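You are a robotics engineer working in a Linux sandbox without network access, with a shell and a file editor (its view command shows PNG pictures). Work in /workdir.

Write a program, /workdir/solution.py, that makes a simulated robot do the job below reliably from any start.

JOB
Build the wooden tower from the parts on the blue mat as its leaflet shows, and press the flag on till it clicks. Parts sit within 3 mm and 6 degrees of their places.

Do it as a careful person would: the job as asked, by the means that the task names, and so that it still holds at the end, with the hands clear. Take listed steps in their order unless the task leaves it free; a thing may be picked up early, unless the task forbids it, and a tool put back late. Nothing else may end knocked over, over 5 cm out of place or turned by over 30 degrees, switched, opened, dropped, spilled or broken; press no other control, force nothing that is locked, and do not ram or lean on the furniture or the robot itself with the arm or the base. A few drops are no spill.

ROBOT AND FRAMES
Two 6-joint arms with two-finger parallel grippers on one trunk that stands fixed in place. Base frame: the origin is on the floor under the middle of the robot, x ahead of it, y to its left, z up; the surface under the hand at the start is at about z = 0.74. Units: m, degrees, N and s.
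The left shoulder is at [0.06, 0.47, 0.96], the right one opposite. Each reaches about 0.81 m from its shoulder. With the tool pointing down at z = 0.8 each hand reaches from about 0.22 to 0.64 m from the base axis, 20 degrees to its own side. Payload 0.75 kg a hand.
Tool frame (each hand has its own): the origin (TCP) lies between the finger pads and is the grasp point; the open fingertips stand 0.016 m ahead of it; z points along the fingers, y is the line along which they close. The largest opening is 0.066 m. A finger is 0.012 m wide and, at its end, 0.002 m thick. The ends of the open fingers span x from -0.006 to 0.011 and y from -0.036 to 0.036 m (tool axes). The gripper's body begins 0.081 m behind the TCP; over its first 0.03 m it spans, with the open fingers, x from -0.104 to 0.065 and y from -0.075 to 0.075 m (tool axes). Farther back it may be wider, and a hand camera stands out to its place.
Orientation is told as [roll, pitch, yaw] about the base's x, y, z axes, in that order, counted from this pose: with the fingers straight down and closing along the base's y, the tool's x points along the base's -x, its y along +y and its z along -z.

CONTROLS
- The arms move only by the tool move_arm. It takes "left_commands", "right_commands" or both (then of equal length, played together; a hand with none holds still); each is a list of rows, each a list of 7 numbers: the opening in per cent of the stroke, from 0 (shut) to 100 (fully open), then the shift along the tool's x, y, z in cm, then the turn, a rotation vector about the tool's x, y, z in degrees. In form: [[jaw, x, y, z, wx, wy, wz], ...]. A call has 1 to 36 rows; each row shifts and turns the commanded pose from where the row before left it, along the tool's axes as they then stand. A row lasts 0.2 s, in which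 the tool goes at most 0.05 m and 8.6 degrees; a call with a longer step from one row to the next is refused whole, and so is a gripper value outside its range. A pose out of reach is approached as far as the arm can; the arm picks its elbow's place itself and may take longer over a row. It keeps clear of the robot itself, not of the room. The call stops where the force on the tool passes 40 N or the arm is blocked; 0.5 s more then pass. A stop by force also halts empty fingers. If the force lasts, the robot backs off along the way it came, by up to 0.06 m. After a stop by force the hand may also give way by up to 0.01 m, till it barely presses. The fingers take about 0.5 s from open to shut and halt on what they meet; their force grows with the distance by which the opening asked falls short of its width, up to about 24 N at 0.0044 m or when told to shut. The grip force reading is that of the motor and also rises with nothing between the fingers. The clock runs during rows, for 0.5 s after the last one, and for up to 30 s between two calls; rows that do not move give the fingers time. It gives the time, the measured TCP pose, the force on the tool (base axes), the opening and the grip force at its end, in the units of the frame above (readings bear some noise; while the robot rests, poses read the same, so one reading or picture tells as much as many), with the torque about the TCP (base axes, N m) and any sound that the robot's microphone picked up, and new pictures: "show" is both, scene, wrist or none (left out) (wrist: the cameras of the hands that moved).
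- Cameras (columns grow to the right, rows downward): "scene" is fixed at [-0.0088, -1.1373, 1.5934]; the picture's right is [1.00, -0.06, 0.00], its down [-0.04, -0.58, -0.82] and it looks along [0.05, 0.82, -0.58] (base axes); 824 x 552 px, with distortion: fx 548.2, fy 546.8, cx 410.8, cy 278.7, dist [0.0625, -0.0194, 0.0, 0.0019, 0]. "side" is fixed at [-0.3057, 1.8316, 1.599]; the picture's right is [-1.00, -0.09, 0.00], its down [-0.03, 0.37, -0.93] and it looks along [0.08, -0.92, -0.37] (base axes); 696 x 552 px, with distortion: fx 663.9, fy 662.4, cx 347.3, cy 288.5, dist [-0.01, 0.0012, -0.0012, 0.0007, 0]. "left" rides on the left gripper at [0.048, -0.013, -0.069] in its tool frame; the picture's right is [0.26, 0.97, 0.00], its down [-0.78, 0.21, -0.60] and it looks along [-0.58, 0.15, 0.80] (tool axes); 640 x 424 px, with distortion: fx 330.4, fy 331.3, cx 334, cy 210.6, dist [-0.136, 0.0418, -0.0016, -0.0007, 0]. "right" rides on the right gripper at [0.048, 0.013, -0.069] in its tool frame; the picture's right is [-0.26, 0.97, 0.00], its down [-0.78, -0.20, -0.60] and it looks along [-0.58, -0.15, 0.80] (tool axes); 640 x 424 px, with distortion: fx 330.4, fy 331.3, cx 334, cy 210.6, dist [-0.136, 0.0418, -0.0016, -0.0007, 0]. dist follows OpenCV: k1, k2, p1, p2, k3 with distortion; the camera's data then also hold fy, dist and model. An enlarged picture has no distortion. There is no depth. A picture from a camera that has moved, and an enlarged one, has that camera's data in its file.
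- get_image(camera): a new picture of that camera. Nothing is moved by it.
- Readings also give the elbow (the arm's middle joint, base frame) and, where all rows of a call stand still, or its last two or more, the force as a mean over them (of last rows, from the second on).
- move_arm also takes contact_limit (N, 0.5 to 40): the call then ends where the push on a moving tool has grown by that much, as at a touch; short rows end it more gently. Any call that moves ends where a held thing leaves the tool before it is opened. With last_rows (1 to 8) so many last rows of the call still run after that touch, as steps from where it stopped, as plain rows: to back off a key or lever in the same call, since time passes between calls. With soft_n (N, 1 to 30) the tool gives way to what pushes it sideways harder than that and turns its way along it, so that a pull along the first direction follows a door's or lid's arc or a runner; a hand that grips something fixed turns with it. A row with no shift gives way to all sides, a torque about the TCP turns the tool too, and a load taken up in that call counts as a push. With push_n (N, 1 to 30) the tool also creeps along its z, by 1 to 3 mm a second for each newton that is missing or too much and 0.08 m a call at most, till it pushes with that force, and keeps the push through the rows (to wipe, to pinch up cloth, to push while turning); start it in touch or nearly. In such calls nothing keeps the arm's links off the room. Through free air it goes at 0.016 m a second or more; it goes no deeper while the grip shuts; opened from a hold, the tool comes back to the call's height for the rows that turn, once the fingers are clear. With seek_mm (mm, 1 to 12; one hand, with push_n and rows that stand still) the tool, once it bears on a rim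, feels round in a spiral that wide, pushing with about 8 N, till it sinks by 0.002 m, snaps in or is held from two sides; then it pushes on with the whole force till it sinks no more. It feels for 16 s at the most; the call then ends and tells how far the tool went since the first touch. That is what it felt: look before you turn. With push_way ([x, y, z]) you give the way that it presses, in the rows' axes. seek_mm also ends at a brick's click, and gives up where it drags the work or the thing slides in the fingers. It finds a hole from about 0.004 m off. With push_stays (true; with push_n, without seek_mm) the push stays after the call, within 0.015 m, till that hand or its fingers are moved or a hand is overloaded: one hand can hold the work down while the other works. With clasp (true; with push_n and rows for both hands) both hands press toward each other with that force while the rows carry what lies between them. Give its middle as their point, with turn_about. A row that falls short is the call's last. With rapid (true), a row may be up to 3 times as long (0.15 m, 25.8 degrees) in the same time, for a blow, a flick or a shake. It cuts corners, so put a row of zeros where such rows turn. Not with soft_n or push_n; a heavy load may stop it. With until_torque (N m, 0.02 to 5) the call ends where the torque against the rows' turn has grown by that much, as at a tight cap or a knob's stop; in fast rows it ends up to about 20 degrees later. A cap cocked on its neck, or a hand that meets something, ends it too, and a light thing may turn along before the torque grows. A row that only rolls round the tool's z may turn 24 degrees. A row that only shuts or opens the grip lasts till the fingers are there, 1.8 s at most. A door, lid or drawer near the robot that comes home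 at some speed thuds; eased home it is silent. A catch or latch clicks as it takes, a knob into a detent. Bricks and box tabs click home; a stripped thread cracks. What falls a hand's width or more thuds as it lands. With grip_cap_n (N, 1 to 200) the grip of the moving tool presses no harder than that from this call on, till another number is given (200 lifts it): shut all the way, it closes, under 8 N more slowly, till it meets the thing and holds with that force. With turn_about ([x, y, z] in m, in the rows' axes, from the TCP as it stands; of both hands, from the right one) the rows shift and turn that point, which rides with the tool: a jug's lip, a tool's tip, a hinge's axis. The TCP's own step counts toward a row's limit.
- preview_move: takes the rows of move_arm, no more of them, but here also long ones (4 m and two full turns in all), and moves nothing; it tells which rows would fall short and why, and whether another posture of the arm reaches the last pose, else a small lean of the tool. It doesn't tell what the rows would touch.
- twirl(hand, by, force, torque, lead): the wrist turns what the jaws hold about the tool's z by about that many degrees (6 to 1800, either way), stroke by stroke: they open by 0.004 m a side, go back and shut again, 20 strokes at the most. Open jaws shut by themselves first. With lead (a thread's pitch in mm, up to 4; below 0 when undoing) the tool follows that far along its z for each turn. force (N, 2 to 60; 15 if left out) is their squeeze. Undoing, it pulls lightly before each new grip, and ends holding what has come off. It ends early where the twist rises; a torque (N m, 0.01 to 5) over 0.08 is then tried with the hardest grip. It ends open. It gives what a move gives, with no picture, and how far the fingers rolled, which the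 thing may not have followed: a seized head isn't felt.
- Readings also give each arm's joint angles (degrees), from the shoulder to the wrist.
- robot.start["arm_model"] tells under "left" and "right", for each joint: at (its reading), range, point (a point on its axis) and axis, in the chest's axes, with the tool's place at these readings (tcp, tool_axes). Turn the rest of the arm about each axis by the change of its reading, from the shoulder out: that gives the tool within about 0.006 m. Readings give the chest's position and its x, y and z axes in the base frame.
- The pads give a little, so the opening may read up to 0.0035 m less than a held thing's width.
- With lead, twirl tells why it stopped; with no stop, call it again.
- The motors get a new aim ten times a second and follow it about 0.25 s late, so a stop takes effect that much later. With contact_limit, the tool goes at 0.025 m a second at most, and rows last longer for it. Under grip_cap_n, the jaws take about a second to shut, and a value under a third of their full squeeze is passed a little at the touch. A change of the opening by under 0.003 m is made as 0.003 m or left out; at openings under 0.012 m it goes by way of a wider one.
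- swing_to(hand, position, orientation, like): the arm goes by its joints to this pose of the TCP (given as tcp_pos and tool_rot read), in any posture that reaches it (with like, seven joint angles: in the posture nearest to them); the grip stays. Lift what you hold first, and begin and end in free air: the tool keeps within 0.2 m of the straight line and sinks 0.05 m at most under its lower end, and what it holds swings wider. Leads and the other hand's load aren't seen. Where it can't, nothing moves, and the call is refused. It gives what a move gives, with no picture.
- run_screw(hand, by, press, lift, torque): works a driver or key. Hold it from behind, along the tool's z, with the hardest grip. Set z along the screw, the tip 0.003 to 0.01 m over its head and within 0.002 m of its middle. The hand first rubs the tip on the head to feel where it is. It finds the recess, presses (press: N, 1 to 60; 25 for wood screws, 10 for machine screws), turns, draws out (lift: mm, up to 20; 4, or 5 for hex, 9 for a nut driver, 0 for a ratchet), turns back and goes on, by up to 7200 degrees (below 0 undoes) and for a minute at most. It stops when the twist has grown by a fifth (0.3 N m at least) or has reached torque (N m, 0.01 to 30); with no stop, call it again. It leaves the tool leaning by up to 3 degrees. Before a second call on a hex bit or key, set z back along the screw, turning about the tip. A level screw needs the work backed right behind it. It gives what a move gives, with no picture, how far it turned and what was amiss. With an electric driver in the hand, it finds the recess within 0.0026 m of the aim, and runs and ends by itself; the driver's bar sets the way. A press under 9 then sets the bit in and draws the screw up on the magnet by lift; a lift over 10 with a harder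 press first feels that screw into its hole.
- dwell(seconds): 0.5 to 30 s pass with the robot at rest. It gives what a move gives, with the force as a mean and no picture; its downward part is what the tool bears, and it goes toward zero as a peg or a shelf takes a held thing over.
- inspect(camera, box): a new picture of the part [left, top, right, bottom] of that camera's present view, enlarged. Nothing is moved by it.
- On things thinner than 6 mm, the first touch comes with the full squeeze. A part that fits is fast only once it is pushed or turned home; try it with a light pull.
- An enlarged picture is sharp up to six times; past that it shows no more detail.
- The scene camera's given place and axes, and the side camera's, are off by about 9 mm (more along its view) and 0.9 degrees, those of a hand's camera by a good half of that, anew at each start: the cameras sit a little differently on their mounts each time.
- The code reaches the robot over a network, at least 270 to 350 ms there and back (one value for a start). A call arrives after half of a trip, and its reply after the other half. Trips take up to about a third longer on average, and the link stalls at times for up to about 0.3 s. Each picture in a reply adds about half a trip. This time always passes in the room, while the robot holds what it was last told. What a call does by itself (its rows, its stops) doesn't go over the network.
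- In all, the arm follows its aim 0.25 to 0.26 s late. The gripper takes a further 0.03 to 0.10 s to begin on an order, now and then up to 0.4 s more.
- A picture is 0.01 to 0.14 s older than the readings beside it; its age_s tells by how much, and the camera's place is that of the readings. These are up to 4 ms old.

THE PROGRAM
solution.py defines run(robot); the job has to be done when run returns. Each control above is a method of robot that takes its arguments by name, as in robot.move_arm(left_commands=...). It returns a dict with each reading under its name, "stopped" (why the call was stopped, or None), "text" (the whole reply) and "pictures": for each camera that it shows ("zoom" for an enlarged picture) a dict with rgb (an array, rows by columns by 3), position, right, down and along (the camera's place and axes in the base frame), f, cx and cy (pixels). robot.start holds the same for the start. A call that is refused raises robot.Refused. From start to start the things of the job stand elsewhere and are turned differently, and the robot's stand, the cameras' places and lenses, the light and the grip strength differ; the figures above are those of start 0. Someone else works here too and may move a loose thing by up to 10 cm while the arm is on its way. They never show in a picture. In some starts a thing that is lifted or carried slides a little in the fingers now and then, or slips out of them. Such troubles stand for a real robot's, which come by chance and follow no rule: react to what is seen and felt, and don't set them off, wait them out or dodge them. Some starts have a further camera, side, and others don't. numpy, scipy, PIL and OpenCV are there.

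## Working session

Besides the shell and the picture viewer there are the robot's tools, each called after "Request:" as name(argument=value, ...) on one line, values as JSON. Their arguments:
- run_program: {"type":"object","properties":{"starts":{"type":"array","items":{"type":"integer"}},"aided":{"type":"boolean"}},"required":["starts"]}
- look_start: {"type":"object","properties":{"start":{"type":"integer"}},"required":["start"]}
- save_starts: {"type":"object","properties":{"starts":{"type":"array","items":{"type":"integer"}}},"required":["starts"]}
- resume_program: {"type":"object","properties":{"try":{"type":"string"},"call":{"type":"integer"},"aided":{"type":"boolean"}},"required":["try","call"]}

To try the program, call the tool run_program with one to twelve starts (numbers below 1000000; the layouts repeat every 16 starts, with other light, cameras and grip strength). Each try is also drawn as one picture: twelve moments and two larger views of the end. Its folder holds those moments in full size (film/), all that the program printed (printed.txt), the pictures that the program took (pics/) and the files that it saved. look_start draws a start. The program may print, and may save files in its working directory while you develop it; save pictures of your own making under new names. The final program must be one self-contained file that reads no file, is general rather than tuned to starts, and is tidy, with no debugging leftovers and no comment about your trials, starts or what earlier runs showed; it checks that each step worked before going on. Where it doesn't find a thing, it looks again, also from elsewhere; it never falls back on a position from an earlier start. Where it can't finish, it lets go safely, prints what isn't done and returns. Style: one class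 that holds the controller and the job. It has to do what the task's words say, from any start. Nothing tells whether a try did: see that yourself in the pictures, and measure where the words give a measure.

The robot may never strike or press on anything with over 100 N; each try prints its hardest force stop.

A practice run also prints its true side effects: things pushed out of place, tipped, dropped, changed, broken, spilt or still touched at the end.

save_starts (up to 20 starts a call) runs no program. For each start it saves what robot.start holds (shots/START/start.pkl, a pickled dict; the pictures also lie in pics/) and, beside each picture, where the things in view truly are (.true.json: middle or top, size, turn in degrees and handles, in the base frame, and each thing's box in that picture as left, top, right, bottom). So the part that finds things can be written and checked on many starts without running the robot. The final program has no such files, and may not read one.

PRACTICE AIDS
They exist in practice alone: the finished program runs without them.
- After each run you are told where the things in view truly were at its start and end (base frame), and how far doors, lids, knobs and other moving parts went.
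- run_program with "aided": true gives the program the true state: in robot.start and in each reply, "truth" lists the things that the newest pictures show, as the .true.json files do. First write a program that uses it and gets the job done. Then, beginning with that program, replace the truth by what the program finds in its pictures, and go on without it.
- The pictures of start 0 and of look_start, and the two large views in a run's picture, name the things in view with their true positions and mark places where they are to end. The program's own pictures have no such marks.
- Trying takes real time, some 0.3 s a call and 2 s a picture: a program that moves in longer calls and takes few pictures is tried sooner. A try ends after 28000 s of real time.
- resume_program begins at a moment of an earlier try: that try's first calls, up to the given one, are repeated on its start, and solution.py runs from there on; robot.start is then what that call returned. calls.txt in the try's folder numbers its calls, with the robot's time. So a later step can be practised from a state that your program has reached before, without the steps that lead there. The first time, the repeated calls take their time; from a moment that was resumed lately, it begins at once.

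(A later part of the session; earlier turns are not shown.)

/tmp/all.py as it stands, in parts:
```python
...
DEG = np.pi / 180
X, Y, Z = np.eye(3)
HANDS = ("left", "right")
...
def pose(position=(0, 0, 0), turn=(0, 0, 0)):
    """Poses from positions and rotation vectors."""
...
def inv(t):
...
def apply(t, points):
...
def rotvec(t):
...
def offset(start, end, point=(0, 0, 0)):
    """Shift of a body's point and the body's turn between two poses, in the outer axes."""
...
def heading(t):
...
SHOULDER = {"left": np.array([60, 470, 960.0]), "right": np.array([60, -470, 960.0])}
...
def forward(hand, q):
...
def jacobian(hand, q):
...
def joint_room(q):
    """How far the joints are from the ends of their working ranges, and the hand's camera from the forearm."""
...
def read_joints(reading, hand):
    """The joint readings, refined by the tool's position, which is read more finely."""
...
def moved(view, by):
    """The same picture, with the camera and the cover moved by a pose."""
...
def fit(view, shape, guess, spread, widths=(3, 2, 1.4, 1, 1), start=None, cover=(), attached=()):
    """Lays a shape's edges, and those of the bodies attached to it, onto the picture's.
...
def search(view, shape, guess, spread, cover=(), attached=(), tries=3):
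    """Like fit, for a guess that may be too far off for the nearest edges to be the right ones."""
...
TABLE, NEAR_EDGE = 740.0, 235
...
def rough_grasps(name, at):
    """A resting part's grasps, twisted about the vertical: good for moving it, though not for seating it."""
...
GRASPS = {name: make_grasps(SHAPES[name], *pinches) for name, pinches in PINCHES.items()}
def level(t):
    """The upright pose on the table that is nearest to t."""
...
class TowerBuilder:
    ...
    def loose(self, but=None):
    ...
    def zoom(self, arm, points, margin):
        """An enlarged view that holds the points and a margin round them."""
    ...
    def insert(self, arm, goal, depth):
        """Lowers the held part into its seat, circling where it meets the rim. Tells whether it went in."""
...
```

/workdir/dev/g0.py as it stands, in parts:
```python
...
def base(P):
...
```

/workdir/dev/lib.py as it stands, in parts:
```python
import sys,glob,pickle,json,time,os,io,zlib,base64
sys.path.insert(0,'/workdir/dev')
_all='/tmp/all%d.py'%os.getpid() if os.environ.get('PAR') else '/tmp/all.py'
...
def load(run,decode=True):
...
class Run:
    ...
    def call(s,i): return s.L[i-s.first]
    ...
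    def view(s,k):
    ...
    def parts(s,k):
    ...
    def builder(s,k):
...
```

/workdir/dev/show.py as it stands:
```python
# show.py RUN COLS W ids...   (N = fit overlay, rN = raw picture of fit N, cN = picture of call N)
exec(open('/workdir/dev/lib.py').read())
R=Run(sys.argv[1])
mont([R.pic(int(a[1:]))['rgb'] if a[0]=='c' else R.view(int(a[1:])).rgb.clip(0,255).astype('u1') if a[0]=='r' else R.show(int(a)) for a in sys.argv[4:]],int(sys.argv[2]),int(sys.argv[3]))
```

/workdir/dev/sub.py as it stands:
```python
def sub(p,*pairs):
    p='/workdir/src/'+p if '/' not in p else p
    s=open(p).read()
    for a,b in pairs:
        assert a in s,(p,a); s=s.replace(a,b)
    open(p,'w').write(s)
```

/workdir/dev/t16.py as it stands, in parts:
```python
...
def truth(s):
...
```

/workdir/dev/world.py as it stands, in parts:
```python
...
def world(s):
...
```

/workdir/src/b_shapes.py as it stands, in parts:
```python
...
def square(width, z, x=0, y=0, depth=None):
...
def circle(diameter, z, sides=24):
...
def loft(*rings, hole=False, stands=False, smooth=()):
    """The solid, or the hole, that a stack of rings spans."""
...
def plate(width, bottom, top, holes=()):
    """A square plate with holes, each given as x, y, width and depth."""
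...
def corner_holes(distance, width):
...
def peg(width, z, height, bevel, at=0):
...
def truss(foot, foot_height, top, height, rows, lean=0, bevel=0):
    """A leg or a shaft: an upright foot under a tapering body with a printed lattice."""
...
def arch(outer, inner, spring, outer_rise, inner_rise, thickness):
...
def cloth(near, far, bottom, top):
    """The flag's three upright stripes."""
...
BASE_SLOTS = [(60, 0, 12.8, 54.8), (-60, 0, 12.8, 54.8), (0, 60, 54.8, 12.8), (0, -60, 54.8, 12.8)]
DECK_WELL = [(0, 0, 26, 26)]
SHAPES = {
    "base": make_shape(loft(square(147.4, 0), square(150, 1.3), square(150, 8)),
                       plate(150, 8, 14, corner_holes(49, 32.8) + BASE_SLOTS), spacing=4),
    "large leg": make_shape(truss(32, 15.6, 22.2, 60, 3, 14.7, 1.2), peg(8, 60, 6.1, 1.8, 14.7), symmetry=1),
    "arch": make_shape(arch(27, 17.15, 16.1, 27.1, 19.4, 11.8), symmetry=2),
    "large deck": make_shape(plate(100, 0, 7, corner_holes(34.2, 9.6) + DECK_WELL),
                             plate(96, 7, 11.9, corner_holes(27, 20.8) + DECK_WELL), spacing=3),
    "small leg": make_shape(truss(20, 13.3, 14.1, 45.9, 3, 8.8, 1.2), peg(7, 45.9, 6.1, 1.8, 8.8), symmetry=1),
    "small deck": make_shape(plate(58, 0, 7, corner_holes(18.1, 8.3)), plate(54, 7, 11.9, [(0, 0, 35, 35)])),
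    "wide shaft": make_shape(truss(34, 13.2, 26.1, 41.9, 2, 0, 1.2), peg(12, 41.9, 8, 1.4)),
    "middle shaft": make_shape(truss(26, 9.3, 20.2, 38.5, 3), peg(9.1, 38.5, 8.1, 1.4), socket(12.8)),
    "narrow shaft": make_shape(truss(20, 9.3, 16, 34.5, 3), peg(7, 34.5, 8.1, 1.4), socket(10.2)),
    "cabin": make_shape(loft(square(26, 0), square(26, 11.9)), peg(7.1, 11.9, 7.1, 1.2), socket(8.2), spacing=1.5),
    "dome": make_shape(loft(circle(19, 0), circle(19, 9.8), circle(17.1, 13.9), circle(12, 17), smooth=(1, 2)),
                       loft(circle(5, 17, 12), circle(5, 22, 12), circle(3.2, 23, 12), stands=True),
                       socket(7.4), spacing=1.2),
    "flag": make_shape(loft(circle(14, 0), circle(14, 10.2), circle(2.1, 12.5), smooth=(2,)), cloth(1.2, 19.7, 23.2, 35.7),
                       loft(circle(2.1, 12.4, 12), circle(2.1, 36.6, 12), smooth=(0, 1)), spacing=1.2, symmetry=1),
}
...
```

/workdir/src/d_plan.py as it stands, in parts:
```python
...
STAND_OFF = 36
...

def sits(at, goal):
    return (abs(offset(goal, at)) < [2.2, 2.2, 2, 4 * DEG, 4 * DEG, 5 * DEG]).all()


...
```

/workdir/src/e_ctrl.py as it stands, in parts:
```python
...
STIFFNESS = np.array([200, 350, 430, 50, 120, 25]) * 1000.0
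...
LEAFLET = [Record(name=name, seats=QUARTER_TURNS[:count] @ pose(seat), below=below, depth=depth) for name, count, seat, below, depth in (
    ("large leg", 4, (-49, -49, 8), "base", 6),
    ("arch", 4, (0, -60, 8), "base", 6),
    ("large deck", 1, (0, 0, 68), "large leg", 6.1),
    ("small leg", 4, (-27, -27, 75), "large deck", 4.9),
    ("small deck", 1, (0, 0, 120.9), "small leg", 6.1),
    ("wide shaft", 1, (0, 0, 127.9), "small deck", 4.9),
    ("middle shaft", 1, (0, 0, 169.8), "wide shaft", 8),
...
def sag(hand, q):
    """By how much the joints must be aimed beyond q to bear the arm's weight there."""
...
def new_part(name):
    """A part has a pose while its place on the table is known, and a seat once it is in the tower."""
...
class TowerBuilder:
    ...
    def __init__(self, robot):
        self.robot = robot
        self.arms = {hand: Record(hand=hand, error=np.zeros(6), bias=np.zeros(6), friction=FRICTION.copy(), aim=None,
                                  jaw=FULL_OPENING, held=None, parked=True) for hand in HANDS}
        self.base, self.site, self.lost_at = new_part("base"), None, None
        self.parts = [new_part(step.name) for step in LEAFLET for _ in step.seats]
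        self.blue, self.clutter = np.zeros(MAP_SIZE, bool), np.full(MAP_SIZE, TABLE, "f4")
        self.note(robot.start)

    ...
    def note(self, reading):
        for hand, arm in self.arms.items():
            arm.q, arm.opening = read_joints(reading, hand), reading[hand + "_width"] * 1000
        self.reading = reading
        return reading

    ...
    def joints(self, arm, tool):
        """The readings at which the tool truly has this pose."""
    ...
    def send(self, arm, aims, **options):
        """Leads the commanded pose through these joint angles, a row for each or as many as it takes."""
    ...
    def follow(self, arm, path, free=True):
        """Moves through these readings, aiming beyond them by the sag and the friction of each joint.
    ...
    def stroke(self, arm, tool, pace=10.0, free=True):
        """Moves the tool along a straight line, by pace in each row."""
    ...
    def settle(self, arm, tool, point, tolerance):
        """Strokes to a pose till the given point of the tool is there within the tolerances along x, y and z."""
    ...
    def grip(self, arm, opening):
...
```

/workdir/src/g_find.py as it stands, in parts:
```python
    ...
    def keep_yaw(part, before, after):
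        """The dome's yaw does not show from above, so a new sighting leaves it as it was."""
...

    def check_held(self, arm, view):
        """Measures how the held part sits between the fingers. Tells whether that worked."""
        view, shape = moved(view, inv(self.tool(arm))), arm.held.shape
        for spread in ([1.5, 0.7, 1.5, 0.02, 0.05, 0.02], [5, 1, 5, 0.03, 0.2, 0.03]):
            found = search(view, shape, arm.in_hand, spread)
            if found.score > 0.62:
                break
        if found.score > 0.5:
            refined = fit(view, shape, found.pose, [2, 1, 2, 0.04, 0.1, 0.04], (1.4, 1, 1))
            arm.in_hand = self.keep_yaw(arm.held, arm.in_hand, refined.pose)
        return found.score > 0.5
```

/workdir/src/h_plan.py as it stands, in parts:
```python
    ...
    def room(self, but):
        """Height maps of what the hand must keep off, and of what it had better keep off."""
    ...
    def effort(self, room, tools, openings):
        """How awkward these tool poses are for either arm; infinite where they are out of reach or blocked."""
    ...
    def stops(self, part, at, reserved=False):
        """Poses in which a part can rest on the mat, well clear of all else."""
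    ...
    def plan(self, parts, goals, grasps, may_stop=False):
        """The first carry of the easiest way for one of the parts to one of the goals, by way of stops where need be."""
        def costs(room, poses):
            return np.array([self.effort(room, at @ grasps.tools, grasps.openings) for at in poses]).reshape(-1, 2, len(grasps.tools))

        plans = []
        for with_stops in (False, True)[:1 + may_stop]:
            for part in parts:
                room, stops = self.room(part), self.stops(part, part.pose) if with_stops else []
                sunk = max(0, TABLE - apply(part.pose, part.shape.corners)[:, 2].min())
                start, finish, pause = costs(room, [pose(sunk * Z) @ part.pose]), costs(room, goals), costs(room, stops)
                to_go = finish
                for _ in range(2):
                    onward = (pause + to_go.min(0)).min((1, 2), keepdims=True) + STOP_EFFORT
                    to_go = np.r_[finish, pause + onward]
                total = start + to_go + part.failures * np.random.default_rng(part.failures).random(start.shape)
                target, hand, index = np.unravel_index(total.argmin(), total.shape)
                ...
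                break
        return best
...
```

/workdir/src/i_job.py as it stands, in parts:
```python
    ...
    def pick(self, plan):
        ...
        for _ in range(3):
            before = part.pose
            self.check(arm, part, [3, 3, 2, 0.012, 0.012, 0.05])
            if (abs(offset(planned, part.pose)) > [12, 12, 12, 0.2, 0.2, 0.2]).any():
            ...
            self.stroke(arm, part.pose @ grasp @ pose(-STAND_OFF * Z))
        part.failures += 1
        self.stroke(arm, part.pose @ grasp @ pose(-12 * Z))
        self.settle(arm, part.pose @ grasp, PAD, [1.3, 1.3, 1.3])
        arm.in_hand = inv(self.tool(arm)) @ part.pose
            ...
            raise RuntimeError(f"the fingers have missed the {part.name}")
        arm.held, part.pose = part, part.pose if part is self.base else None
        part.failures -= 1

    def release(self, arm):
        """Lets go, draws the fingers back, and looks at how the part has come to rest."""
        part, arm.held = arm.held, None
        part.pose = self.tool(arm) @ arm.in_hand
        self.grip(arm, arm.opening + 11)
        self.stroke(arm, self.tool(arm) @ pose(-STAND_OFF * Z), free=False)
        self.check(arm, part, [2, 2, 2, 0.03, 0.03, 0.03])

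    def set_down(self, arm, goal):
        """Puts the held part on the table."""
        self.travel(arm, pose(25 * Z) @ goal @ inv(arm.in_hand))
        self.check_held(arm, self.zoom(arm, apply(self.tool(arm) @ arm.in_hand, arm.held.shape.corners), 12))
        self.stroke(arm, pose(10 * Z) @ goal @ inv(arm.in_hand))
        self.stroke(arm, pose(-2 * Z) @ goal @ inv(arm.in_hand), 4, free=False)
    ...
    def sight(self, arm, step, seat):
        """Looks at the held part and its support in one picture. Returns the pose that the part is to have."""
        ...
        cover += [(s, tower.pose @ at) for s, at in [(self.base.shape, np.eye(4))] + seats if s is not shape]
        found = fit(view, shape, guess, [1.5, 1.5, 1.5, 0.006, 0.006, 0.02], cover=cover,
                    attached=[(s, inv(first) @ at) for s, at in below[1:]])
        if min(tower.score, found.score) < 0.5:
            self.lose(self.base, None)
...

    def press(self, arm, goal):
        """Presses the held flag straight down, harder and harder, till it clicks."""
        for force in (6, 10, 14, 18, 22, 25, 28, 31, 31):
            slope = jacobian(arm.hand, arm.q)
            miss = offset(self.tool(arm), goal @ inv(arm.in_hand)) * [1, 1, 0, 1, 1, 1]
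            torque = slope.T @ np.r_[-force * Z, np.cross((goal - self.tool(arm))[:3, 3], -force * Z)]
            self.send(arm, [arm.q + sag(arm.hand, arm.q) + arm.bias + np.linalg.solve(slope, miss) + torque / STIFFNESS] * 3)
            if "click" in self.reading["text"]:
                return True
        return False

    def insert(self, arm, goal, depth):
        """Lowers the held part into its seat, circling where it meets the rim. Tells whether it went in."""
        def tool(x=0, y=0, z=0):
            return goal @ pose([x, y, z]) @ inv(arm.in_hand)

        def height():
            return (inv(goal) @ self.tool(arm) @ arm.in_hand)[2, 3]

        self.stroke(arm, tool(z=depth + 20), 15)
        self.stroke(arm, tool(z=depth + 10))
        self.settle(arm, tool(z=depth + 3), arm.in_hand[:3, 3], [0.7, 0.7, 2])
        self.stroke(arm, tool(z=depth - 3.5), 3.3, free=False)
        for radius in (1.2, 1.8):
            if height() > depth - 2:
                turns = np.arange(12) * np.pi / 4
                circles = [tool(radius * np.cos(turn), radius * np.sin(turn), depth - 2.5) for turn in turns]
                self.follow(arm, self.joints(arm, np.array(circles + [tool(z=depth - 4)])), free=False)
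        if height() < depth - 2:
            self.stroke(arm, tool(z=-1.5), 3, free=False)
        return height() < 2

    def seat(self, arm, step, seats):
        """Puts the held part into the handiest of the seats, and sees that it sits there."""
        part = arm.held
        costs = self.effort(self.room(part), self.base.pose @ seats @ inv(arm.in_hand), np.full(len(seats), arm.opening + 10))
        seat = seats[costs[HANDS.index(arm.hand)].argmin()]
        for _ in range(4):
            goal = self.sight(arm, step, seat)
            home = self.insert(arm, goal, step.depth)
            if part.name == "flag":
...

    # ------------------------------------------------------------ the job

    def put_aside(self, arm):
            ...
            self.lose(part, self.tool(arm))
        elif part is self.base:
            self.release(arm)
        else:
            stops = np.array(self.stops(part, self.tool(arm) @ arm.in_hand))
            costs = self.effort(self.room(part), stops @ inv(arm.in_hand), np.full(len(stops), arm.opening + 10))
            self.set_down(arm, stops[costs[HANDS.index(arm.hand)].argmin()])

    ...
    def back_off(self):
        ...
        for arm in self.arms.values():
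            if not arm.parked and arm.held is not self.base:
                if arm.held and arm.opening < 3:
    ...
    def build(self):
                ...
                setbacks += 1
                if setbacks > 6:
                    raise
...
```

```bash
cd /workdir && python3 - <<'E'
import sys; sys.path.insert(0,'/workdir/dev')
from sub import sub
sub('b_shapes.py',
("loft(square(147.4, 0), square(150, 1.3), square(150, 8)),\n                       plate(150, 8, 14,","loft(square(147, 0), square(149.9, 1.5), square(149.9, 8.2)),\n                       plate(149.9, 8.2, 14.1,"),
("truss(32, 15.6, 22.2, 60, 3, 14.7, 1.2), peg(8, 60, 6.1, 1.8, 14.7)","truss(32.05, 15.4, 22.3, 60, 3, 14.85, 1.2), peg(8.1, 60, 6.1, 1.85, 14.85)"),
("arch(27, 17.15, 16.1, 27.1, 19.4, 11.8)","arch(26.95, 17.2, 16.1, 27, 19.3, 11.87)"),
("plate(100, 0, 7, corner_holes(34.2, 9.6) + DECK_WELL)","plate(100.1, 0, 6.9, corner_holes(34.1, 9.4) + DECK_WELL)"),
("plate(96, 7, 11.9, corner_holes(27, 20.8)","plate(96.2, 6.9, 11.9, corner_holes(27.05, 20.85)"),("(0, 0, 26, 26)","(0, 0, 26.15, 26.15)"),
("truss(20, 13.3, 14.1, 45.9, 3, 8.8, 1.2), peg(7, 45.9, 6.1, 1.8, 8.8)","truss(19.9, 13.3, 14.1, 46.1, 3, 8.9, 1.2), peg(7.07, 46.1, 6.1, 1.8, 8.9)"),
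("plate(58, 0, 7, corner_holes(18.1, 8.3)), plate(54, 7, 11.9,","plate(58.2, 0, 6.9, corner_holes(18.1, 8.4)), plate(54.2, 6.9, 11.8,"),
("truss(34, 13.2, 26.1, 41.9, 2, 0, 1.2), peg(12, 41.9, 8, 1.4)","truss(34, 12.8, 26.17, 42, 2, 0, 1.2), peg(12.08, 42, 8.1, 1.4)"),
("truss(26, 9.3, 20.2, 38.5, 3), peg(9.1, 38.5, 8.1, 1.4)","truss(26.1, 9, 20.2, 38.1, 3), peg(9.1, 38.1, 8.1, 1.4)"),
("truss(20, 9.3, 16, 34.5, 3), peg(7, 34.5, 8.1, 1.4)","truss(19.85, 9, 16.1, 34.2, 3), peg(7.07, 34.2, 8, 1.4)"),
("loft(square(26, 0), square(26, 11.9)), peg(7.1, 11.9, 7.1, 1.2)","loft(square(25.85, 0), square(25.85, 11.9)), peg(7.1, 11.9, 7.2, 1.2)"),
("circle(19, 0), circle(19, 9.8), circle(17.1, 13.9), circle(12, 17)","circle(19.1, 0), circle(19.1, 9.9), circle(17.2, 13.8), circle(12.1, 17)"),
("circle(5, 17, 12), circle(5, 22, 12), circle(3.2, 23, 12)","circle(5.1, 17, 12), circle(5.1, 21.9, 12), circle(3.3, 23, 12)"),
("circle(14, 10.2), circle(2.1, 12.5)","circle(14, 10.3), circle(2.1, 13.4)"),("circle(2.1, 12.4, 12), circle(2.1, 36.6, 12)","circle(2.05, 13.3, 12), circle(2.05, 36.4, 12)"),("cloth(1.2, 19.7, 23.2, 35.7)","cloth(1.2, 19.4, 23.4, 35.8)"))
sub('e_ctrl.py',('(0, 0, 120.9), "small leg"','(0, 0, 121), "small leg"'),("127.9","128"),("169.8","170"),("208.3","208"),("242.8","242"),("254.7","254"),("271.7","271"),
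('"large leg", 6.1','"large leg", 6'),('"large deck", 4.9','"large deck", 5'),('"small leg", 6.1','"small leg", 6'),('"small deck", 4.9','"small deck", 5'),('8.1),','8),'),('7.1),','7),'))
E
grep -n "large leg\", 4" -A11 src/e_ctrl.py
cat > dev/t23.py <<'E'
exec(open('/workdir/dev/lib.py').read())
SZ={s.name:s.seats[0][2,3] for s in LEAFLET}; SZ['base']=0
for run in sys.argv[1:]:
  R=Run(run); last=None
  for k,f in enumerate(R.fits):
    if f.ctx=='sight' and f.kind=='search' and f.r.score>.5:
        g=R.fits[k+1]; n=SHID[id(g.shape)]; h=SHID[id(R.fits[k-1].shape)]
        if h==last: continue
        last=h; v=R.view(k); kw=R.parts(k)[1]; kg=R.parts(k+1)[1]
        t=search(v,f.shape,f.guess,f.spread,kw['cover'],kw['attached']); rel=inv(f.r.pose)@g.guess; rel[2,3]=SZ[n]
        cov=[(s,t.pose@inv(f.r.pose)@a if i>=len(kw['cover']) else a) for i,(s,a) in enumerate(kg['cover'])]
        a=fit(v,g.shape,t.pose@rel,g.spread,cover=cov,attached=kg['attached']); b=search(v,g.shape,t.pose@rel,[1.2,1.2,.5,.005,.005,.02],cov,kg['attached'])
        print(run,k,h[:9].ljust(9),'tower %.2f z %.1f'%(t.score,t.pose[2,3]-TABLE),(rotvec(t.pose@inv(level(t.pose)))/DEG)[:2].round(1),'| fit %.2f'%a.score,(offset(t.pose@rel,a.pose)*U).round(1)[[0,1,2,5]],'| search %.2f'%b.score,(offset(t.pose@rel,b.pose)*U).round(1)[[0,1,2,5]])
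E
python3 dev/t23.py 20.0 20.2
```

```text
11:    ("large leg", 4, (-49, -49, 8), "base", 6),
12-    ("arch", 4, (0, -60, 8), "base", 6),
13-    ("large deck", 1, (0, 0, 68), "large leg", 6),
14-    ("small leg", 4, (-27, -27, 75), "large deck", 5),
15-    ("small deck", 1, (0, 0, 121), "small leg", 6),
16-    ("wide shaft", 1, (0, 0, 128), "small deck", 5),
17-    ("middle shaft", 1, (0, 0, 170), "wide shaft", 8),
18-    ("narrow shaft", 1, (0, 0, 208), "middle shaft", 8),
19-    ("cabin", 1, (0, 0, 242), "narrow shaft", 8),
20-    ("dome", 1, (0, 0, 254), "cabin", 7),
21-    ("flag", 1, (0, 0, 271), "dome", 6))]
22-
20.0 108 large leg tower 0.82 z 1.5 [0.5 0.2] | fit 0.82 [ 0.  -0.1  0.  -0. ] | search 0.82 [ 0.  -0.1  0.  -0. ]
20.0 142 arch      tower 0.81 z 0.7 [ 0.1 -0. ] | fit 0.84 [-0.   0.   0.1  0. ] | search 0.84 [-0.   0.   0.1  0. ]
20.0 213 large dec tower 0.70 z 1.3 [ 0.1 -0. ] | fit 0.72 [-0.3  0.1 -0.2 -0.1] | search 0.72 [-0.2  0.1 -0.1 -0.1]
20.0 221 small leg tower 0.72 z 1.5 [-0.2  0.2] | fit 0.69 [ 0.1  0.1 -0.1 -0.2] | search 0.69 [ 0.1  0.1 -0.1 -0.2]
20.0 263 small dec tower 0.75 z 2.1 [ 0.1 -0. ] | fit 0.76 [-0.  -0.3 -0.  -0.1] | search 0.76 [-0.  -0.3 -0.  -0.1]
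20.0 271 wide shaf tower 0.78 z 0.7 [-0.  -0.1] | fit 0.76 [ 0.3 -0.7  2.5 -0.1] | search 0.80 [-0.   0.  -0.1  0. ]
20.0 287 middle sh tower 0.80 z -1.1 [-0.1  0.2] | fit 0.78 [-0.1  0.1 -0.2  0.1] | search 0.77 [-0.1  0.  -0.   0.1]
20.0 295 narrow sh tower 0.75 z 0.7 [-0.2  0.6] | fit 0.78 [ 0.3  0.3 -0.7 -0.4] | search 0.78 [ 0.2  0.2 -0.4 -0.4]
20.0 303 cabin     tower 0.79 z 0.7 [0.1 0.3] | fit 0.77 [-0.1 -0.4  0.9 -0.1] | search 0.76 [ 0.  -0.1  0.4 -0.1]
20.0 318 dome      tower 0.78 z 0.3 [0.2 0.5] | fit 0.79 [-0.1 -0.   0.4 -0.3] | search 0.80 [-0.2 -0.   0.1 -0.4]
20.0 330 flag      tower 0.72 z 1.2 [0.2 0.1] | fit 0.71 [-0.1 -0.1  0.8  0. ] | search 0.71 [-0.1  0.1  0.2  0. ]
20.2 62 large leg tower 0.84 z -0.3 [-0.1  0.1] | fit 0.84 [-0. -0. -0. -0.] | search 0.84 [-0. -0. -0. -0.]
20.2 95 arch      tower 0.77 z 0.3 [0.1 0.1] | fit 0.82 [-0.2  0.   0.  -0.2] | search 0.82 [-0.2  0.   0.  -0.2]
20.2 158 large dec tower 0.73 z 0.7 [-0.1  0.1] | fit 0.71 [-0.  -0.2 -0.1  0.4] | search 0.72 [-0.  -0.2 -0.   0.4]
20.2 167 small leg tower 0.74 z -0.3 [0.1 0.2] | fit 0.74 [-0.  -0.  -0.1  0. ] | search 0.75 [-0.  -0.  -0.1  0. ]
20.2 200 small dec tower 0.76 z 0.3 [0.1 0.4] | fit 0.76 [ 0.3  0.4 -0.8 -0.1] | search 0.75 [ 0.2  0.3 -0.5 -0.1]
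20.2 208 wide shaf tower 0.74 z 1.1 [-0.2 -0. ] | fit 0.77 [-0.1  0.   0.1 -0. ] | search 0.77 [-0.1  0.   0.1 -0. ]
20.2 220 middle sh tower 0.76 z -0.1 [-0.5  0.2] | fit 0.78 [ 0.1 -0.2  0.  -0.1] | search 0.78 [ 0.1 -0.2  0.  -0.1]
20.2 228 narrow sh tower 0.78 z -0.8 [-0.1 -0. ] | fit 0.82 [ 0.   0.  -0.2 -0.3] | search 0.82 [ 0.   0.  -0.1 -0.3]
20.2 237 cabin     tower 0.73 z -0.1 [-0.   0.2] | fit 0.77 [0.  0.2 0.3 0. ] | search 0.77 [-0.   0.1  0.1  0. ]
```

```bash
cd /workdir && python3 - <<'E'
exec(open('/workdir/dev/lib.py').read())
R=Run('20.0'); b=R.builder(32); arm=b.arms['right']; f=R.fits[329]; v=R.view(329)
H=fit(v,f.shape,f.r.pose,[2,2,2,.03,.03,.03]).pose; print(offset(f.r.pose,H)*U)
for i in range(748,765):
    n,kw,r=R.call(i)
    if n=='move_arm':
        P=forward('right',read_joints(r,'right')+arm.error)@H; print(i,P[:3,3].round(1),(rotvec(P@inv(level(P)))/DEG).round(1),r['right_wrist_force'])
E
python3 dev/show.py 20.0 3 480 329 r331 c766
```

```text
[ 0.    0.01 -0.04  0.26 -0.12 -0.35]
748 [ 377.3  -11.3 1038.7] [-0.5  0.   0. ] [5.3, 9.1, 0.0]
749 [ 377.5   -9.8 1029.4] [-0.1  0.1 -0. ] [-1.2, 0.0, 3.6]
750 [ 377.6   -9.8 1022.2] [-0.3  0.1  0. ] [-1.1, -0.5, 3.1]
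751 [ 377.3   -7.9 1022.8] [0.  0.2 0. ] [-1.6, -3.3, -3.2]
752 [ 378.2   -8.7 1023.3] [0.1 0.1 0. ] [-1.4, -0.2, 1.8]
753 [ 378.    -9.4 1014.8] [-0.   0.2  0. ] [-1.8, -3.7, 0.6]
754 [ 377.5   -9.1 1013.2] [0.2 0.2 0. ] [0.6, 0.5, 3.7]
755 [ 377.6   -9.7 1012.6] [ 0.1  0.3 -0. ] [-0.2, -1.9, 1.6]
756 [ 377.1   -9.7 1012. ] [ 0.3  0.5 -0. ] [-1.4, -2.3, 4.9]
757 [ 376.6   -9.9 1011.9] [ 0.3  0.7 -0. ] [-0.7, -0.5, 8.4]
758 [ 376.3   -9.7 1011.6] [ 0.4  0.8 -0. ] [-1.3, -1.3, 10.1]
759 [ 375.9   -8.9 1011.2] [ 0.5  1.  -0. ] [0.6, 0.6, 14.4]
760 [ 375.5   -9.5 1010.4] [0.6 1.3 0. ] [0.0, -1.9, 15.7]
761 [ 375.  -10. 1009.] [ 0.6  1.6 -0. ] [-1.5, -3.2, 16.1]
762 [ 376.1   -9.4 1008.8] [0.8 1.6 0. ] [-0.2, -3.4, 18.2]
763 [ 376.2   -9.5 1008.8] [ 0.8  1.6 -0. ] [-0.1, -3.0, 18.6]
764 [ 376.    -9.4 1027.7] [1.3 1.7 0. ] [2.1, 4.3, -2.8]
```

View /workdir/pics/m.png

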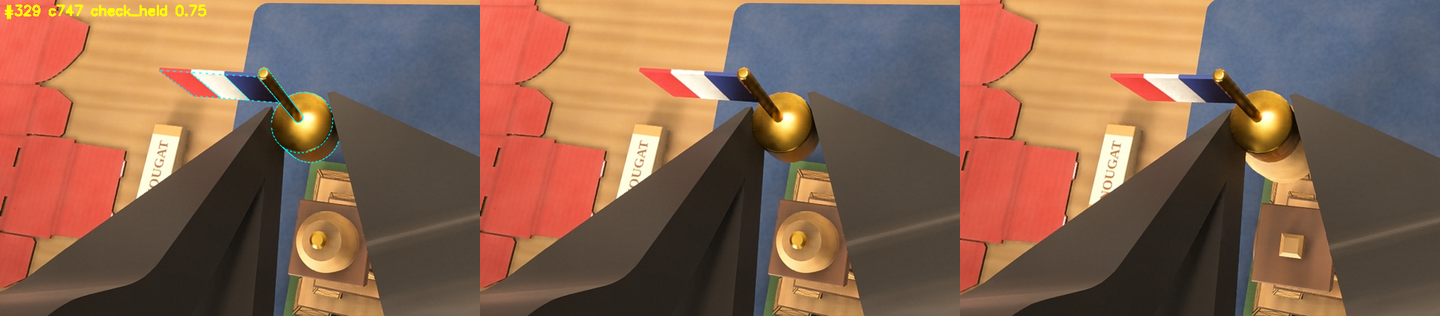

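```bash
cd /workdir && python3 - <<'E'
import sys,re; sys.path.insert(0,'/workdir/dev')
from sub import sub
s=open('src/i_job.py').read()
a=s.index("    def press(self"); b=s.index("    # ------------------------------------------------------------ the job")
s=s[:a]+'''    def press(self, arm, goal):
        """Presses the held flag straight down, harder and harder, till it clicks."""
        for force in range(8, 64, 4):
            if self.clicked or force > 8 and self.reading[arm.hand + "_wrist_force"][2] > 33:
                break
            slope = jacobian(arm.hand, arm.q)
            miss = offset(self.tool(arm), goal @ inv(arm.in_hand)) * [1, 1, 0, 1, 1, 1]
            torque = slope.T @ np.r_[-force * Z, np.cross((goal - self.tool(arm))[:3, 3], -force * Z)]
            self.send(arm, [arm.q + sag(arm.hand, arm.q) + arm.bias + np.linalg.solve(slope, miss) + torque / STIFFNESS] * 3)
        self.follow(arm, [arm.q], free=False)

    def insert(self, arm, goal, depth):
        """Lowers the held part into its seat, circling where it meets the rim. Tells whether it went in."""
        def tool(x=0, y=0, z=0):
            return goal @ pose([x, y, z]) @ inv(arm.in_hand)

        def height():
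            return (inv(goal) @ self.tool(arm) @ arm.in_hand)[2, 3]

        self.stroke(arm, tool(z=depth + 20), 15)
        self.stroke(arm, tool(z=depth + 11))
        self.settle(arm, tool(z=depth + 4), arm.in_hand[:3, 3], [0.7, 0.7, 2.5])
        self.stroke(arm, tool(z=depth - 3.5), 3.8, free=False)
        for radius in (1.2, 1.6, 2, 0):
            if height() < depth - 1.8:
                self.stroke(arm, tool(z=-3), 3, free=False)
            if height() < depth / 2 or not radius:
                return height() < depth / 2
            turns, levels = np.arange(16) * np.pi / 4, height() - np.linspace(0.5, 2.5, 16)
            helix = [tool(radius * np.cos(turn), radius * np.sin(turn), z) for turn, z in zip(turns, levels)]
            self.follow(arm, self.joints(arm, np.array(helix + [tool(z=levels[-1] - 1)])), free=False)

    def seat(self, arm, step, seats):
        """Puts the held part into the handiest of the seats, and sees that it sits there."""
        part = arm.held
        costs = self.effort(self.room(part), self.base.pose @ seats @ inv(arm.in_hand), np.full(len(seats), arm.opening + 10))
        arm.seat = seats[costs[HANDS.index(arm.hand)].argmin()]
        for _ in range(4):
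            goal = self.sight(arm, step, arm.seat)
            home = self.insert(arm, goal, step.depth)
            if home and part.name == "flag":
                self.press(arm, goal)
            if self.clicked:
                return
            if home and part.name != "flag" and self.check_held(arm) and sits(self.tool(arm) @ arm.in_hand, goal, step.depth):
                self.release(arm)
                if not sits(part.pose, goal, step.depth):
                    raise RuntimeError(f"the {part.name} has not stayed in its seat")
                part.pose, part.seat = None, arm.seat
                return
            self.stroke(arm, pose((step.depth + 12) * Z) @ self.tool(arm), 5, free=False)
        raise RuntimeError(f"the {part.name} does not go in")

'''+s[b:]
open('src/i_job.py','w').write(s)
sub('i_job.py',
('''        found = fit(view, shape, guess, [1.5, 1.5, 1.5, 0.006, 0.006, 0.02], cover=cover,
                    attached=[(s, inv(first) @ at) for s, at in below[1:]])
''','''        found = search(view, shape, guess, [1.2, 1.2, 0.5, 0.005, 0.005, 0.02], cover, [(s, inv(first) @ at) for s, at in below[1:]])
'''),
("        self.check_held(arm, self.zoom(arm, apply(self.tool(arm) @ arm.in_hand, arm.held.shape.corners), 12))\n","        self.check_held(arm)\n"),
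('''        elif part is self.base:
            self.release(arm)
''','''        elif self.clicked:
            self.let_go(arm)
            part.pose, part.seat = None, arm.seat
        elif part is self.base:
            self.release(arm)
'''),
('''    def release(self, arm):
        """Lets go, draws the fingers back, and looks at how the part has come to rest."""
        part, arm.held = arm.held, None
        part.pose = self.tool(arm) @ arm.in_hand
        self.grip(arm, arm.opening + 11)
        self.stroke(arm, self.tool(arm) @ pose(-STAND_OFF * Z), free=False)
''','''    def let_go(self, arm):
        arm.held.pose, arm.held = self.tool(arm) @ arm.in_hand, None
        self.grip(arm, arm.opening + 11)
        self.stroke(arm, self.tool(arm) @ pose(-STAND_OFF * Z), free=False)

    def release(self, arm):
        """Lets go, and looks at how the part has come to rest."""
        part = arm.held
        self.let_go(arm)
'''),
("if not arm.parked and arm.held is not self.base:","if not arm.parked and arm.held is not self.base and not self.clicked:"),
("        arm.held, part.pose = part, part.pose if part is self.base else None\n","        arm.held, part.pose, self.clicked = part, part.pose if part is self.base else None, False\n"),
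("            stops = np.array(self.stops(part, self.tool(arm) @ arm.in_hand))\n","            part.failures += 1\n            stops = np.array(self.stops(part, self.tool(arm) @ arm.in_hand))\n"),
("self.set_down(arm, stops[costs[HANDS.index(arm.hand)].argmin()])","self.set_down(arm, stops[varied(costs, part)[HANDS.index(arm.hand)].argmin()])"),
("            before = part.pose\n","            before = part.pose = settled(part.pose)\n"),
("setbacks > 6","setbacks > 10"))
sub('h_plan.py',("start + to_go + part.failures * np.random.default_rng(part.failures).random(start.shape)","varied(start, part) + to_go"))
sub('d_plan.py',('''def sits(at, goal):
    return (abs(offset(goal, at)) < [2.2, 2.2, 2, 4 * DEG, 4 * DEG, 5 * DEG]).all()
''','''def settled(t):
    """The level pose in place of one that is nearly so."""
    return level(t) if t[2, 2] > np.cos(4 * DEG) and abs(t[2, 3] - TABLE) < 6 else t


def sits(at, goal, depth):
    return (abs(offset(goal, at)) < [2.6, 2.6, depth / 2 + 0.7, 4 * DEG, 4 * DEG, 5 * DEG]).all()


def varied(costs, part):
    """Costs with a scatter that grows with a part's failures, so that another way gets its turn."""
    return costs + part.failures * np.random.default_rng(part.failures).random(costs.shape)
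'''))
sub('e_ctrl.py',("        self.base, self.site, self.lost_at = new_part(\"base\"), None, None\n","        self.base, self.site, self.lost_at, self.clicked = new_part(\"base\"), None, None, False\n"),
("        self.reading = reading\n","        holds_flag = any(arm.held and arm.held.name == \"flag\" for arm in self.arms.values())\n        self.clicked |= holds_flag and any(word in reading.get(\"heard\", \"\") for word in (\"snap\", \"click\"))\n        self.reading = reading\n"))
s=open('src/g_find.py').read(); a=s.index("    def check_held(")
s=s[:a]+'''    def check_held(self, arm, view=None):
        """Measures how the held part sits between the fingers, in which it may have slid. Tells whether that worked."""
        shape, tool = arm.held.shape, self.tool(arm)
        view = moved(view or self.zoom(arm, apply(tool @ arm.in_hand, shape.corners), 12), inv(tool))
        kept = search(view, shape, arm.in_hand, [0.8, 1, 0.8, 0.025, 0.012, 0.025])
        slid = search(view, shape, arm.in_hand, [4, 1, 4, 0.03, 0.15, 0.03])
        found = slid if slid.score > kept.score + 0.02 else kept
        if found.score > 0.5:
            arm.in_hand = self.keep_yaw(arm.held, arm.in_hand, found.pose)
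        return found.score > 0.5
'''
open('src/g_find.py','w').write(s)
E
cat > dev/t24.py <<'E'
exec(open('/workdir/dev/lib.py').read())
for run in sys.argv[1:]:
  R=Run(run)
  for k,f in enumerate(R.fits):
    if f.ctx=='check_held' and f.kind=='search' and f.spread[0]==1.5:
        v=R.view(k); t0=time.time(); a=search(v,f.shape,f.guess,[0.8,1,.8,.025,.012,.025]); b=search(v,f.shape,f.guess,[4,1,4,.03,.15,.03]); d=offset(a.pose,b.pose)*U
        if abs(d[:3]).max()>.5 or abs(d[4])>1.2: print(run,k,SHID[id(f.shape)],'%.2f %.2f'%(a.score,b.score),(offset(f.guess,a.pose)*U).round(1),d.round(1),'%.1fs'%(time.time()-t0))
E
python3 dev/t24.py 20.0 20.2
```

```text
20.0 140 arch 0.77 0.77 [ 0.1 -0.5  0.8  0.7  0.1  0. ] [ 0.1  0.6  1.1 -0.6  3.3 -0.1] 0.3s
20.0 153 arch 0.64 0.62 [-0.   0.1 -0.  -0.2  0.1  0. ] [-0.1  0.6 -0.5 -0.9 -2.   0.2] 0.3s
20.0 162 arch 0.68 0.73 [-1.2 -0.7  0.3  0.5 -0.3  0.4] [-0.5  0.6  1.6 -0.5 -2.9 -0.7] 0.3s
20.0 166 arch 0.76 0.77 [-1.8 -0.1  0.1  0.1 -0.5  0.5] [-1.3  0.1 -0.3 -0.  -4.4 -0.1] 0.3s
20.0 176 arch 0.76 0.78 [-1.6  1.   0.5 -1.1 -0.  -0.3] [-0.9 -0.2  1.5  0.5  0.8  0.8] 0.3s
20.0 184 arch 0.70 0.71 [-0.8  0.5 -0.4 -0.6 -0.2 -0.4] [-0.2  0.1 -0.2 -0.1 -1.3 -0.2] 0.4s
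20.0 192 arch 0.77 0.77 [-0.2 -0.1 -0.3  0.2 -0.   0. ] [ 1.   0.2 -0.3 -0.1  2.8 -0.1] 0.3s
20.0 198 arch 0.77 0.76 [-0.5 -0.1 -0.1  0.2 -0.2 -0.1] [-0.2 -0.  -0.2  0.1 -1.6  0.1] 0.3s
20.0 203 arch 0.63 0.66 [-0.6  2.  -0.8 -2.6 -0.1  0.9] [ 7.6 -0.4  4.7  1.1  3.1 -0.3] 0.3s
20.0 232 small leg 0.73 0.75 [-0.7 -0.3  0.2  0.3 -0.6  0. ] [-0.7 -0.1  0.   0.2 -0.7 -0.2] 0.5s
20.2 64 large leg 0.71 0.71 [-0.2  0.5  0.1 -0.2 -0.  -0.1] [-1.7  0.9  0.2 -0.8 -1.3 -0. ] 0.6s
20.2 93 arch 0.69 0.71 [ 0.5 -0.8  0.2  1.  -0.1  0.6] [-0.1  0.2 -1.3 -0.5 -3.7 -0.8] 0.3s
20.2 97 arch 0.73 0.75 [-0.3  0.9  0.2 -1.3  0.2 -0.5] [ 0.2 -0.   0.7  0.2  3.1  0.3] 0.3s
20.2 103 arch 0.72 0.74 [ 0.1  0.2  0.3 -0.3  0.1  0. ] [ 0.1 -0.1  0.6  0.3  2.1  0.4] 0.3s
20.2 107 arch 0.74 0.75 [-0.   0.2  0.  -0.3  0.2 -0.1] [ 0.2 -0.   0.4  0.1  2.3  0.1] 0.3s
20.2 113 arch 0.80 0.80 [-0.6 -0.   0.7  0.2 -0.6  0.1] [-0.3  0.1 -0.5 -0.1 -2.9 -0.2] 0.3s
20.2 126 arch 0.69 0.71 [ 0.4 -0.6  0.4  1.4 -0.3  0.3] [-0.2  0.2 -0.7 -0.4 -3.2 -0.4] 0.3s
20.2 130 arch 0.64 0.69 [ 0.3 -0.4  0.6  1.1  0.5 -0.2] [ 0.7  0.5  0.1 -0.9  6.2  0.8] 0.3s
20.2 132 arch 0.73 0.75 [-0.3 -0.2  0.2  0.3 -0.5  0.3] [-0.6  0.  -0.8 -0.1 -4.9 -0.5] 0.3s
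20.2 136 arch 0.67 0.69 [-0.7  0.5  0.  -0.6  0.2  0.1] [ 0.2 -0.1  0.5  0.3  2.2  0.3] 0.4s
20.2 140 arch 0.79 0.80 [ 0.4 -0.2  0.8  1.4 -0.2  0.2] [-0.3 -0.  -0.1  0.1 -1.5  0. ] 0.3s
20.2 144 arch 0.78 0.78 [-1.4  0.6 -0.2 -0.7 -0.2 -0.4] [-0.  -0.   0.5 -0.1  1.   0. ] 0.4s
20.2 148 arch 0.75 0.77 [ 0.   0.6  0.   0.2  0.3 -0. ] [0.1 0.  0.5 0.1 1.4 0.1] 0.3s
20.2 152 arch 0.80 0.81 [ 0.1 -0.1 -1.5 -0.5  0.3  0.6] [ 0.8 -0.1 -0.   0.1  2.6  0.1] 0.4s
20.2 210 wide shaft 0.68 0.83 [-1.2 -0.1  0.4  0.  -3.6  0.1] [-1.7  0.1 -0.6 -0.  -2.3 -0.2] 0.3s
20.2 230 narrow shaft 0.84 0.80 [-0.3  0.1  0.2 -0.2 -0.3 -0.1] [ 0.5 -0.1  0.4  0.   1.   0.1] 0.5s
20.2 299 cabin 0.82 0.81 [ 0.5 -0.1 -0.5 -0.   0.5 -0.1] [ 0.7 -0.3 -0.6  0.6  1.4  0.3] 0.4s
20.2 315 cabin 0.80 0.80 [ 0.8  0.6 -1.2  1.2  0.6 -0.2] [ 0.6 -0.1 -0.3  0.2  1.6  0.1] 0.4s
```

```bash
cd /workdir && cat > dev/t25.py <<'E'
exec(open('/workdir/dev/world.py').read())
b=world(4); p=[p for p in b.loose() if p.name=='arch' and p.pose[0,3]>700][0]; print(p.pose[:3,3],heading(p.pose)/DEG)
print([(q.name,q.pose[:2,3].round()) for q in b.loose(p) if np.linalg.norm(q.pose[:2,3]-p.pose[:2,3])<160])
print([t for t in glob.glob('/workdir/shots/4/pics/*.png')])
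for G in (GRASPS['arch'],rough_grasps('arch',p.pose)):
    tools=p.pose@G.tools; arm=b.arms['left']; tilt=np.arccos(-tools[:,2,2])/DEG; d=np.linalg.norm(apply(tools,-200*Z[None])[:,0]-SHOULDER['left'],axis=1); q=b.joints(arm,tools)
    c=b.effort(b.room(p),tools,G.openings)[0]
    for k in np.argsort(d)[:14:2]: print('tilt %.0f d %.0f w %.0f room %.0f cost %.1f'%(tilt[k],d[k],G.widths[k],joint_room(q[k])/DEG,c[k]),(q[k]/DEG).round())
    print(np.isfinite(c).sum(),c.min(),tilt[c.argmin()])
E
python3 dev/t25.py
```

```text
[758. 262. 740.] -132.0
[('large leg', array([632., 300.])), ('large leg', array([662., 167.]))]
['/workdir/shots/4/pics/000_scene.png', '/workdir/shots/4/pics/000_left.png', '/workdir/shots/4/pics/000_right.png', '/workdir/shots/4/pics/000_side.png']
tilt 70 d 570 w 54 room -5 cost inf [  -7.   73.   51. -106.   36.  -60.]
tilt 80 d 571 w 54 room -8 cost inf [  -6.   76.   50. -121.   44.  134.]
tilt 60 d 575 w 54 room -3 cost inf [ -7.  71.  48. -79.  32. -86.]
tilt 90 d 580 w 54 room -15 cost inf [  -6.   83.   45. -131.   52.  141.]
tilt 50 d 588 w 54 room -4 cost inf [  -9.   72.   40.  -48.   36. -117.]
tilt 100 d 596 w 54 room -24 cost inf [  -6.   92.   32. -137.   58.  143.]
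tilt 40 d 607 w 54 room -16 cost inf [ -10.   83.   11.  -25.   55. -142.]
0 inf 179.99999914622634
tilt 70 d 546 w 54 room -29 cost inf [ -13.   68.   63. -154.   25.  -23.]
tilt 80 d 547 w 54 room -37 cost inf [ -13.   71.   62. -162.   37.  165.]
tilt 70 d 549 w 54 room -18 cost inf [-20.  68.  62. 143.  26.  27.]
tilt 80 d 550 w 54 room -29 cost inf [ -20.   72.   61.  154.   38. -163.]
tilt 60 d 554 w 54 room -2 cost inf [ -13.   66.   59. -117.   12.  -60.]
tilt 60 d 556 w 54 room -2 cost inf [ -13.   66.   58. -111.   12.  114.]
tilt 60 d 558 w 54 room 1 cost inf [ -19.   66.   57.  100.   15. -110.]
0 inf 179.99999914622634
```

```bash
cd /workdir && python3 - <<'E'
import sys; sys.argv=['x']; __name__='x'
exec(open('/workdir/dev/t16.py').read())
st=pickle.load(open('/workdir/shots/4/start.pkl','rb'))
print([j['range'] for j in st['arm_model']['left']['joints']] if 'joints' in st['arm_model']['left'] else st['arm_model']['left'])
for s in range(16):
    T=truth(s); far=sorted([(round(min(np.linalg.norm((p-SHOULDER[h])[:2]) for h in HANDS)),n,p[:2].round().tolist(),y) for n,p,y in T if n!='base'])[-2:]
    print(s,len(T),far)
E
python3 dev/mont.py 2 700 shots/4/pics/000_scene.png shots/4/pics/000_left.png
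```

```text
{'at': [13.78, 9.02, 0.0, 90.87, 0.03, 81.35, 13.62], 'range': [[-175.0, 175.0], [-104.0, 70.0], [0.0, 0.0], [2.0, 178.0], [-175.0, 175.0], [-105.0, 126.0], [-175.0, 175.0]], 'point': [[0.06, 0.47, -0.048], [0.06, 0.47, 0.0], [0.06, 0.47, 0.0], [0.1628, 0.4448, 0.287], [0.3542, 0.3978, 0.2526], [0.4498, 0.3744, 0.2355], [0.4476, 0.3749, 0.1307]], 'axis': [[0.0, 0.0, -1.0], [0.2382, 0.9712, 0.0], [0.0, 0.0, 0.0], [0.2382, 0.9712, 0.0], [-0.9568, 0.2347, 0.1717], [0.2382, 0.9712, -0.0005], [0.0211, -0.0046, 0.9998]], 'slides': [False, False, False, False, False, False, False], 'tcp': [0.4457, 0.3753, 0.0358], 'tool_axes': [[-0.9998, 0.002, 0.0203], [0.0021, 1.0, 0.0046], [-0.0203, 0.0046, -0.9998]]}
0 16 [(636, 'large leg', [601.0, 135.0], -17.0), (665, 'large leg', [558.0, 30.0], -66.0)]
1 16 [(613, 'arch', [653.0, 314.0], 77.0), (662, 'large leg', [630.0, 134.0], -94.0)]
2 16 [(587, 'large leg', [590.0, 217.0], -1.0), (612, 'large leg', [578.0, 145.0], -104.0)]
3 16 [(671, 'large leg', [635.0, -125.0], -121.0), (686, 'large leg', [608.0, 58.0], -4.0)]
4 16 [(723, 'arch', [754.0, 269.0], -132.0), (730, 'small leg', [670.0, -69.0], 10.0)]
5 16 [(653, 'large leg', [633.0, 157.0], 4.0), (670, 'large leg', [611.0, 89.0], -87.0)]
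6 16 [(664, 'large leg', [605.0, 91.0], -84.0), (725, 'large leg', [713.0, 155.0], -26.0)]
7 16 [(638, 'arch', [497.0, 5.0], -90.0), (651, 'large leg', [667.0, 235.0], -4.0)]
8 16 [(629, 'large leg', [583.0, 120.0], 5.0), (708, 'large leg', [615.0, 31.0], -98.0)]
9 16 [(575, 'large leg', [541.0, 155.0], -96.0), (661, 'large leg', [626.0, 128.0], -87.0)]
10 16 [(649, 'large leg', [632.0, 164.0], 27.0), (659, 'large leg', [603.0, 96.0], -95.0)]
11 16 [(641, 'large leg', [624.0, 166.0], 0.0), (697, 'large leg', [636.0, 77.0], -82.0)]
12 16 [(613, 'large deck', [557.0, -112.0], -122.0), (614, 'large leg', [612.0, 201.0], -84.0)]
13 16 [(610, 'arch', [559.0, -119.0], 11.0), (650, 'large leg', [622.0, 144.0], -91.0)]
14 16 [(623, 'large deck', [619.0, -196.0], 173.0), (686, 'large leg', [662.0, 142.0], -85.0)]
15 16 [(707, 'arch', [663.0, -101.0], 103.0), (713, 'large leg', [656.0, 79.0], -2.0)]
```

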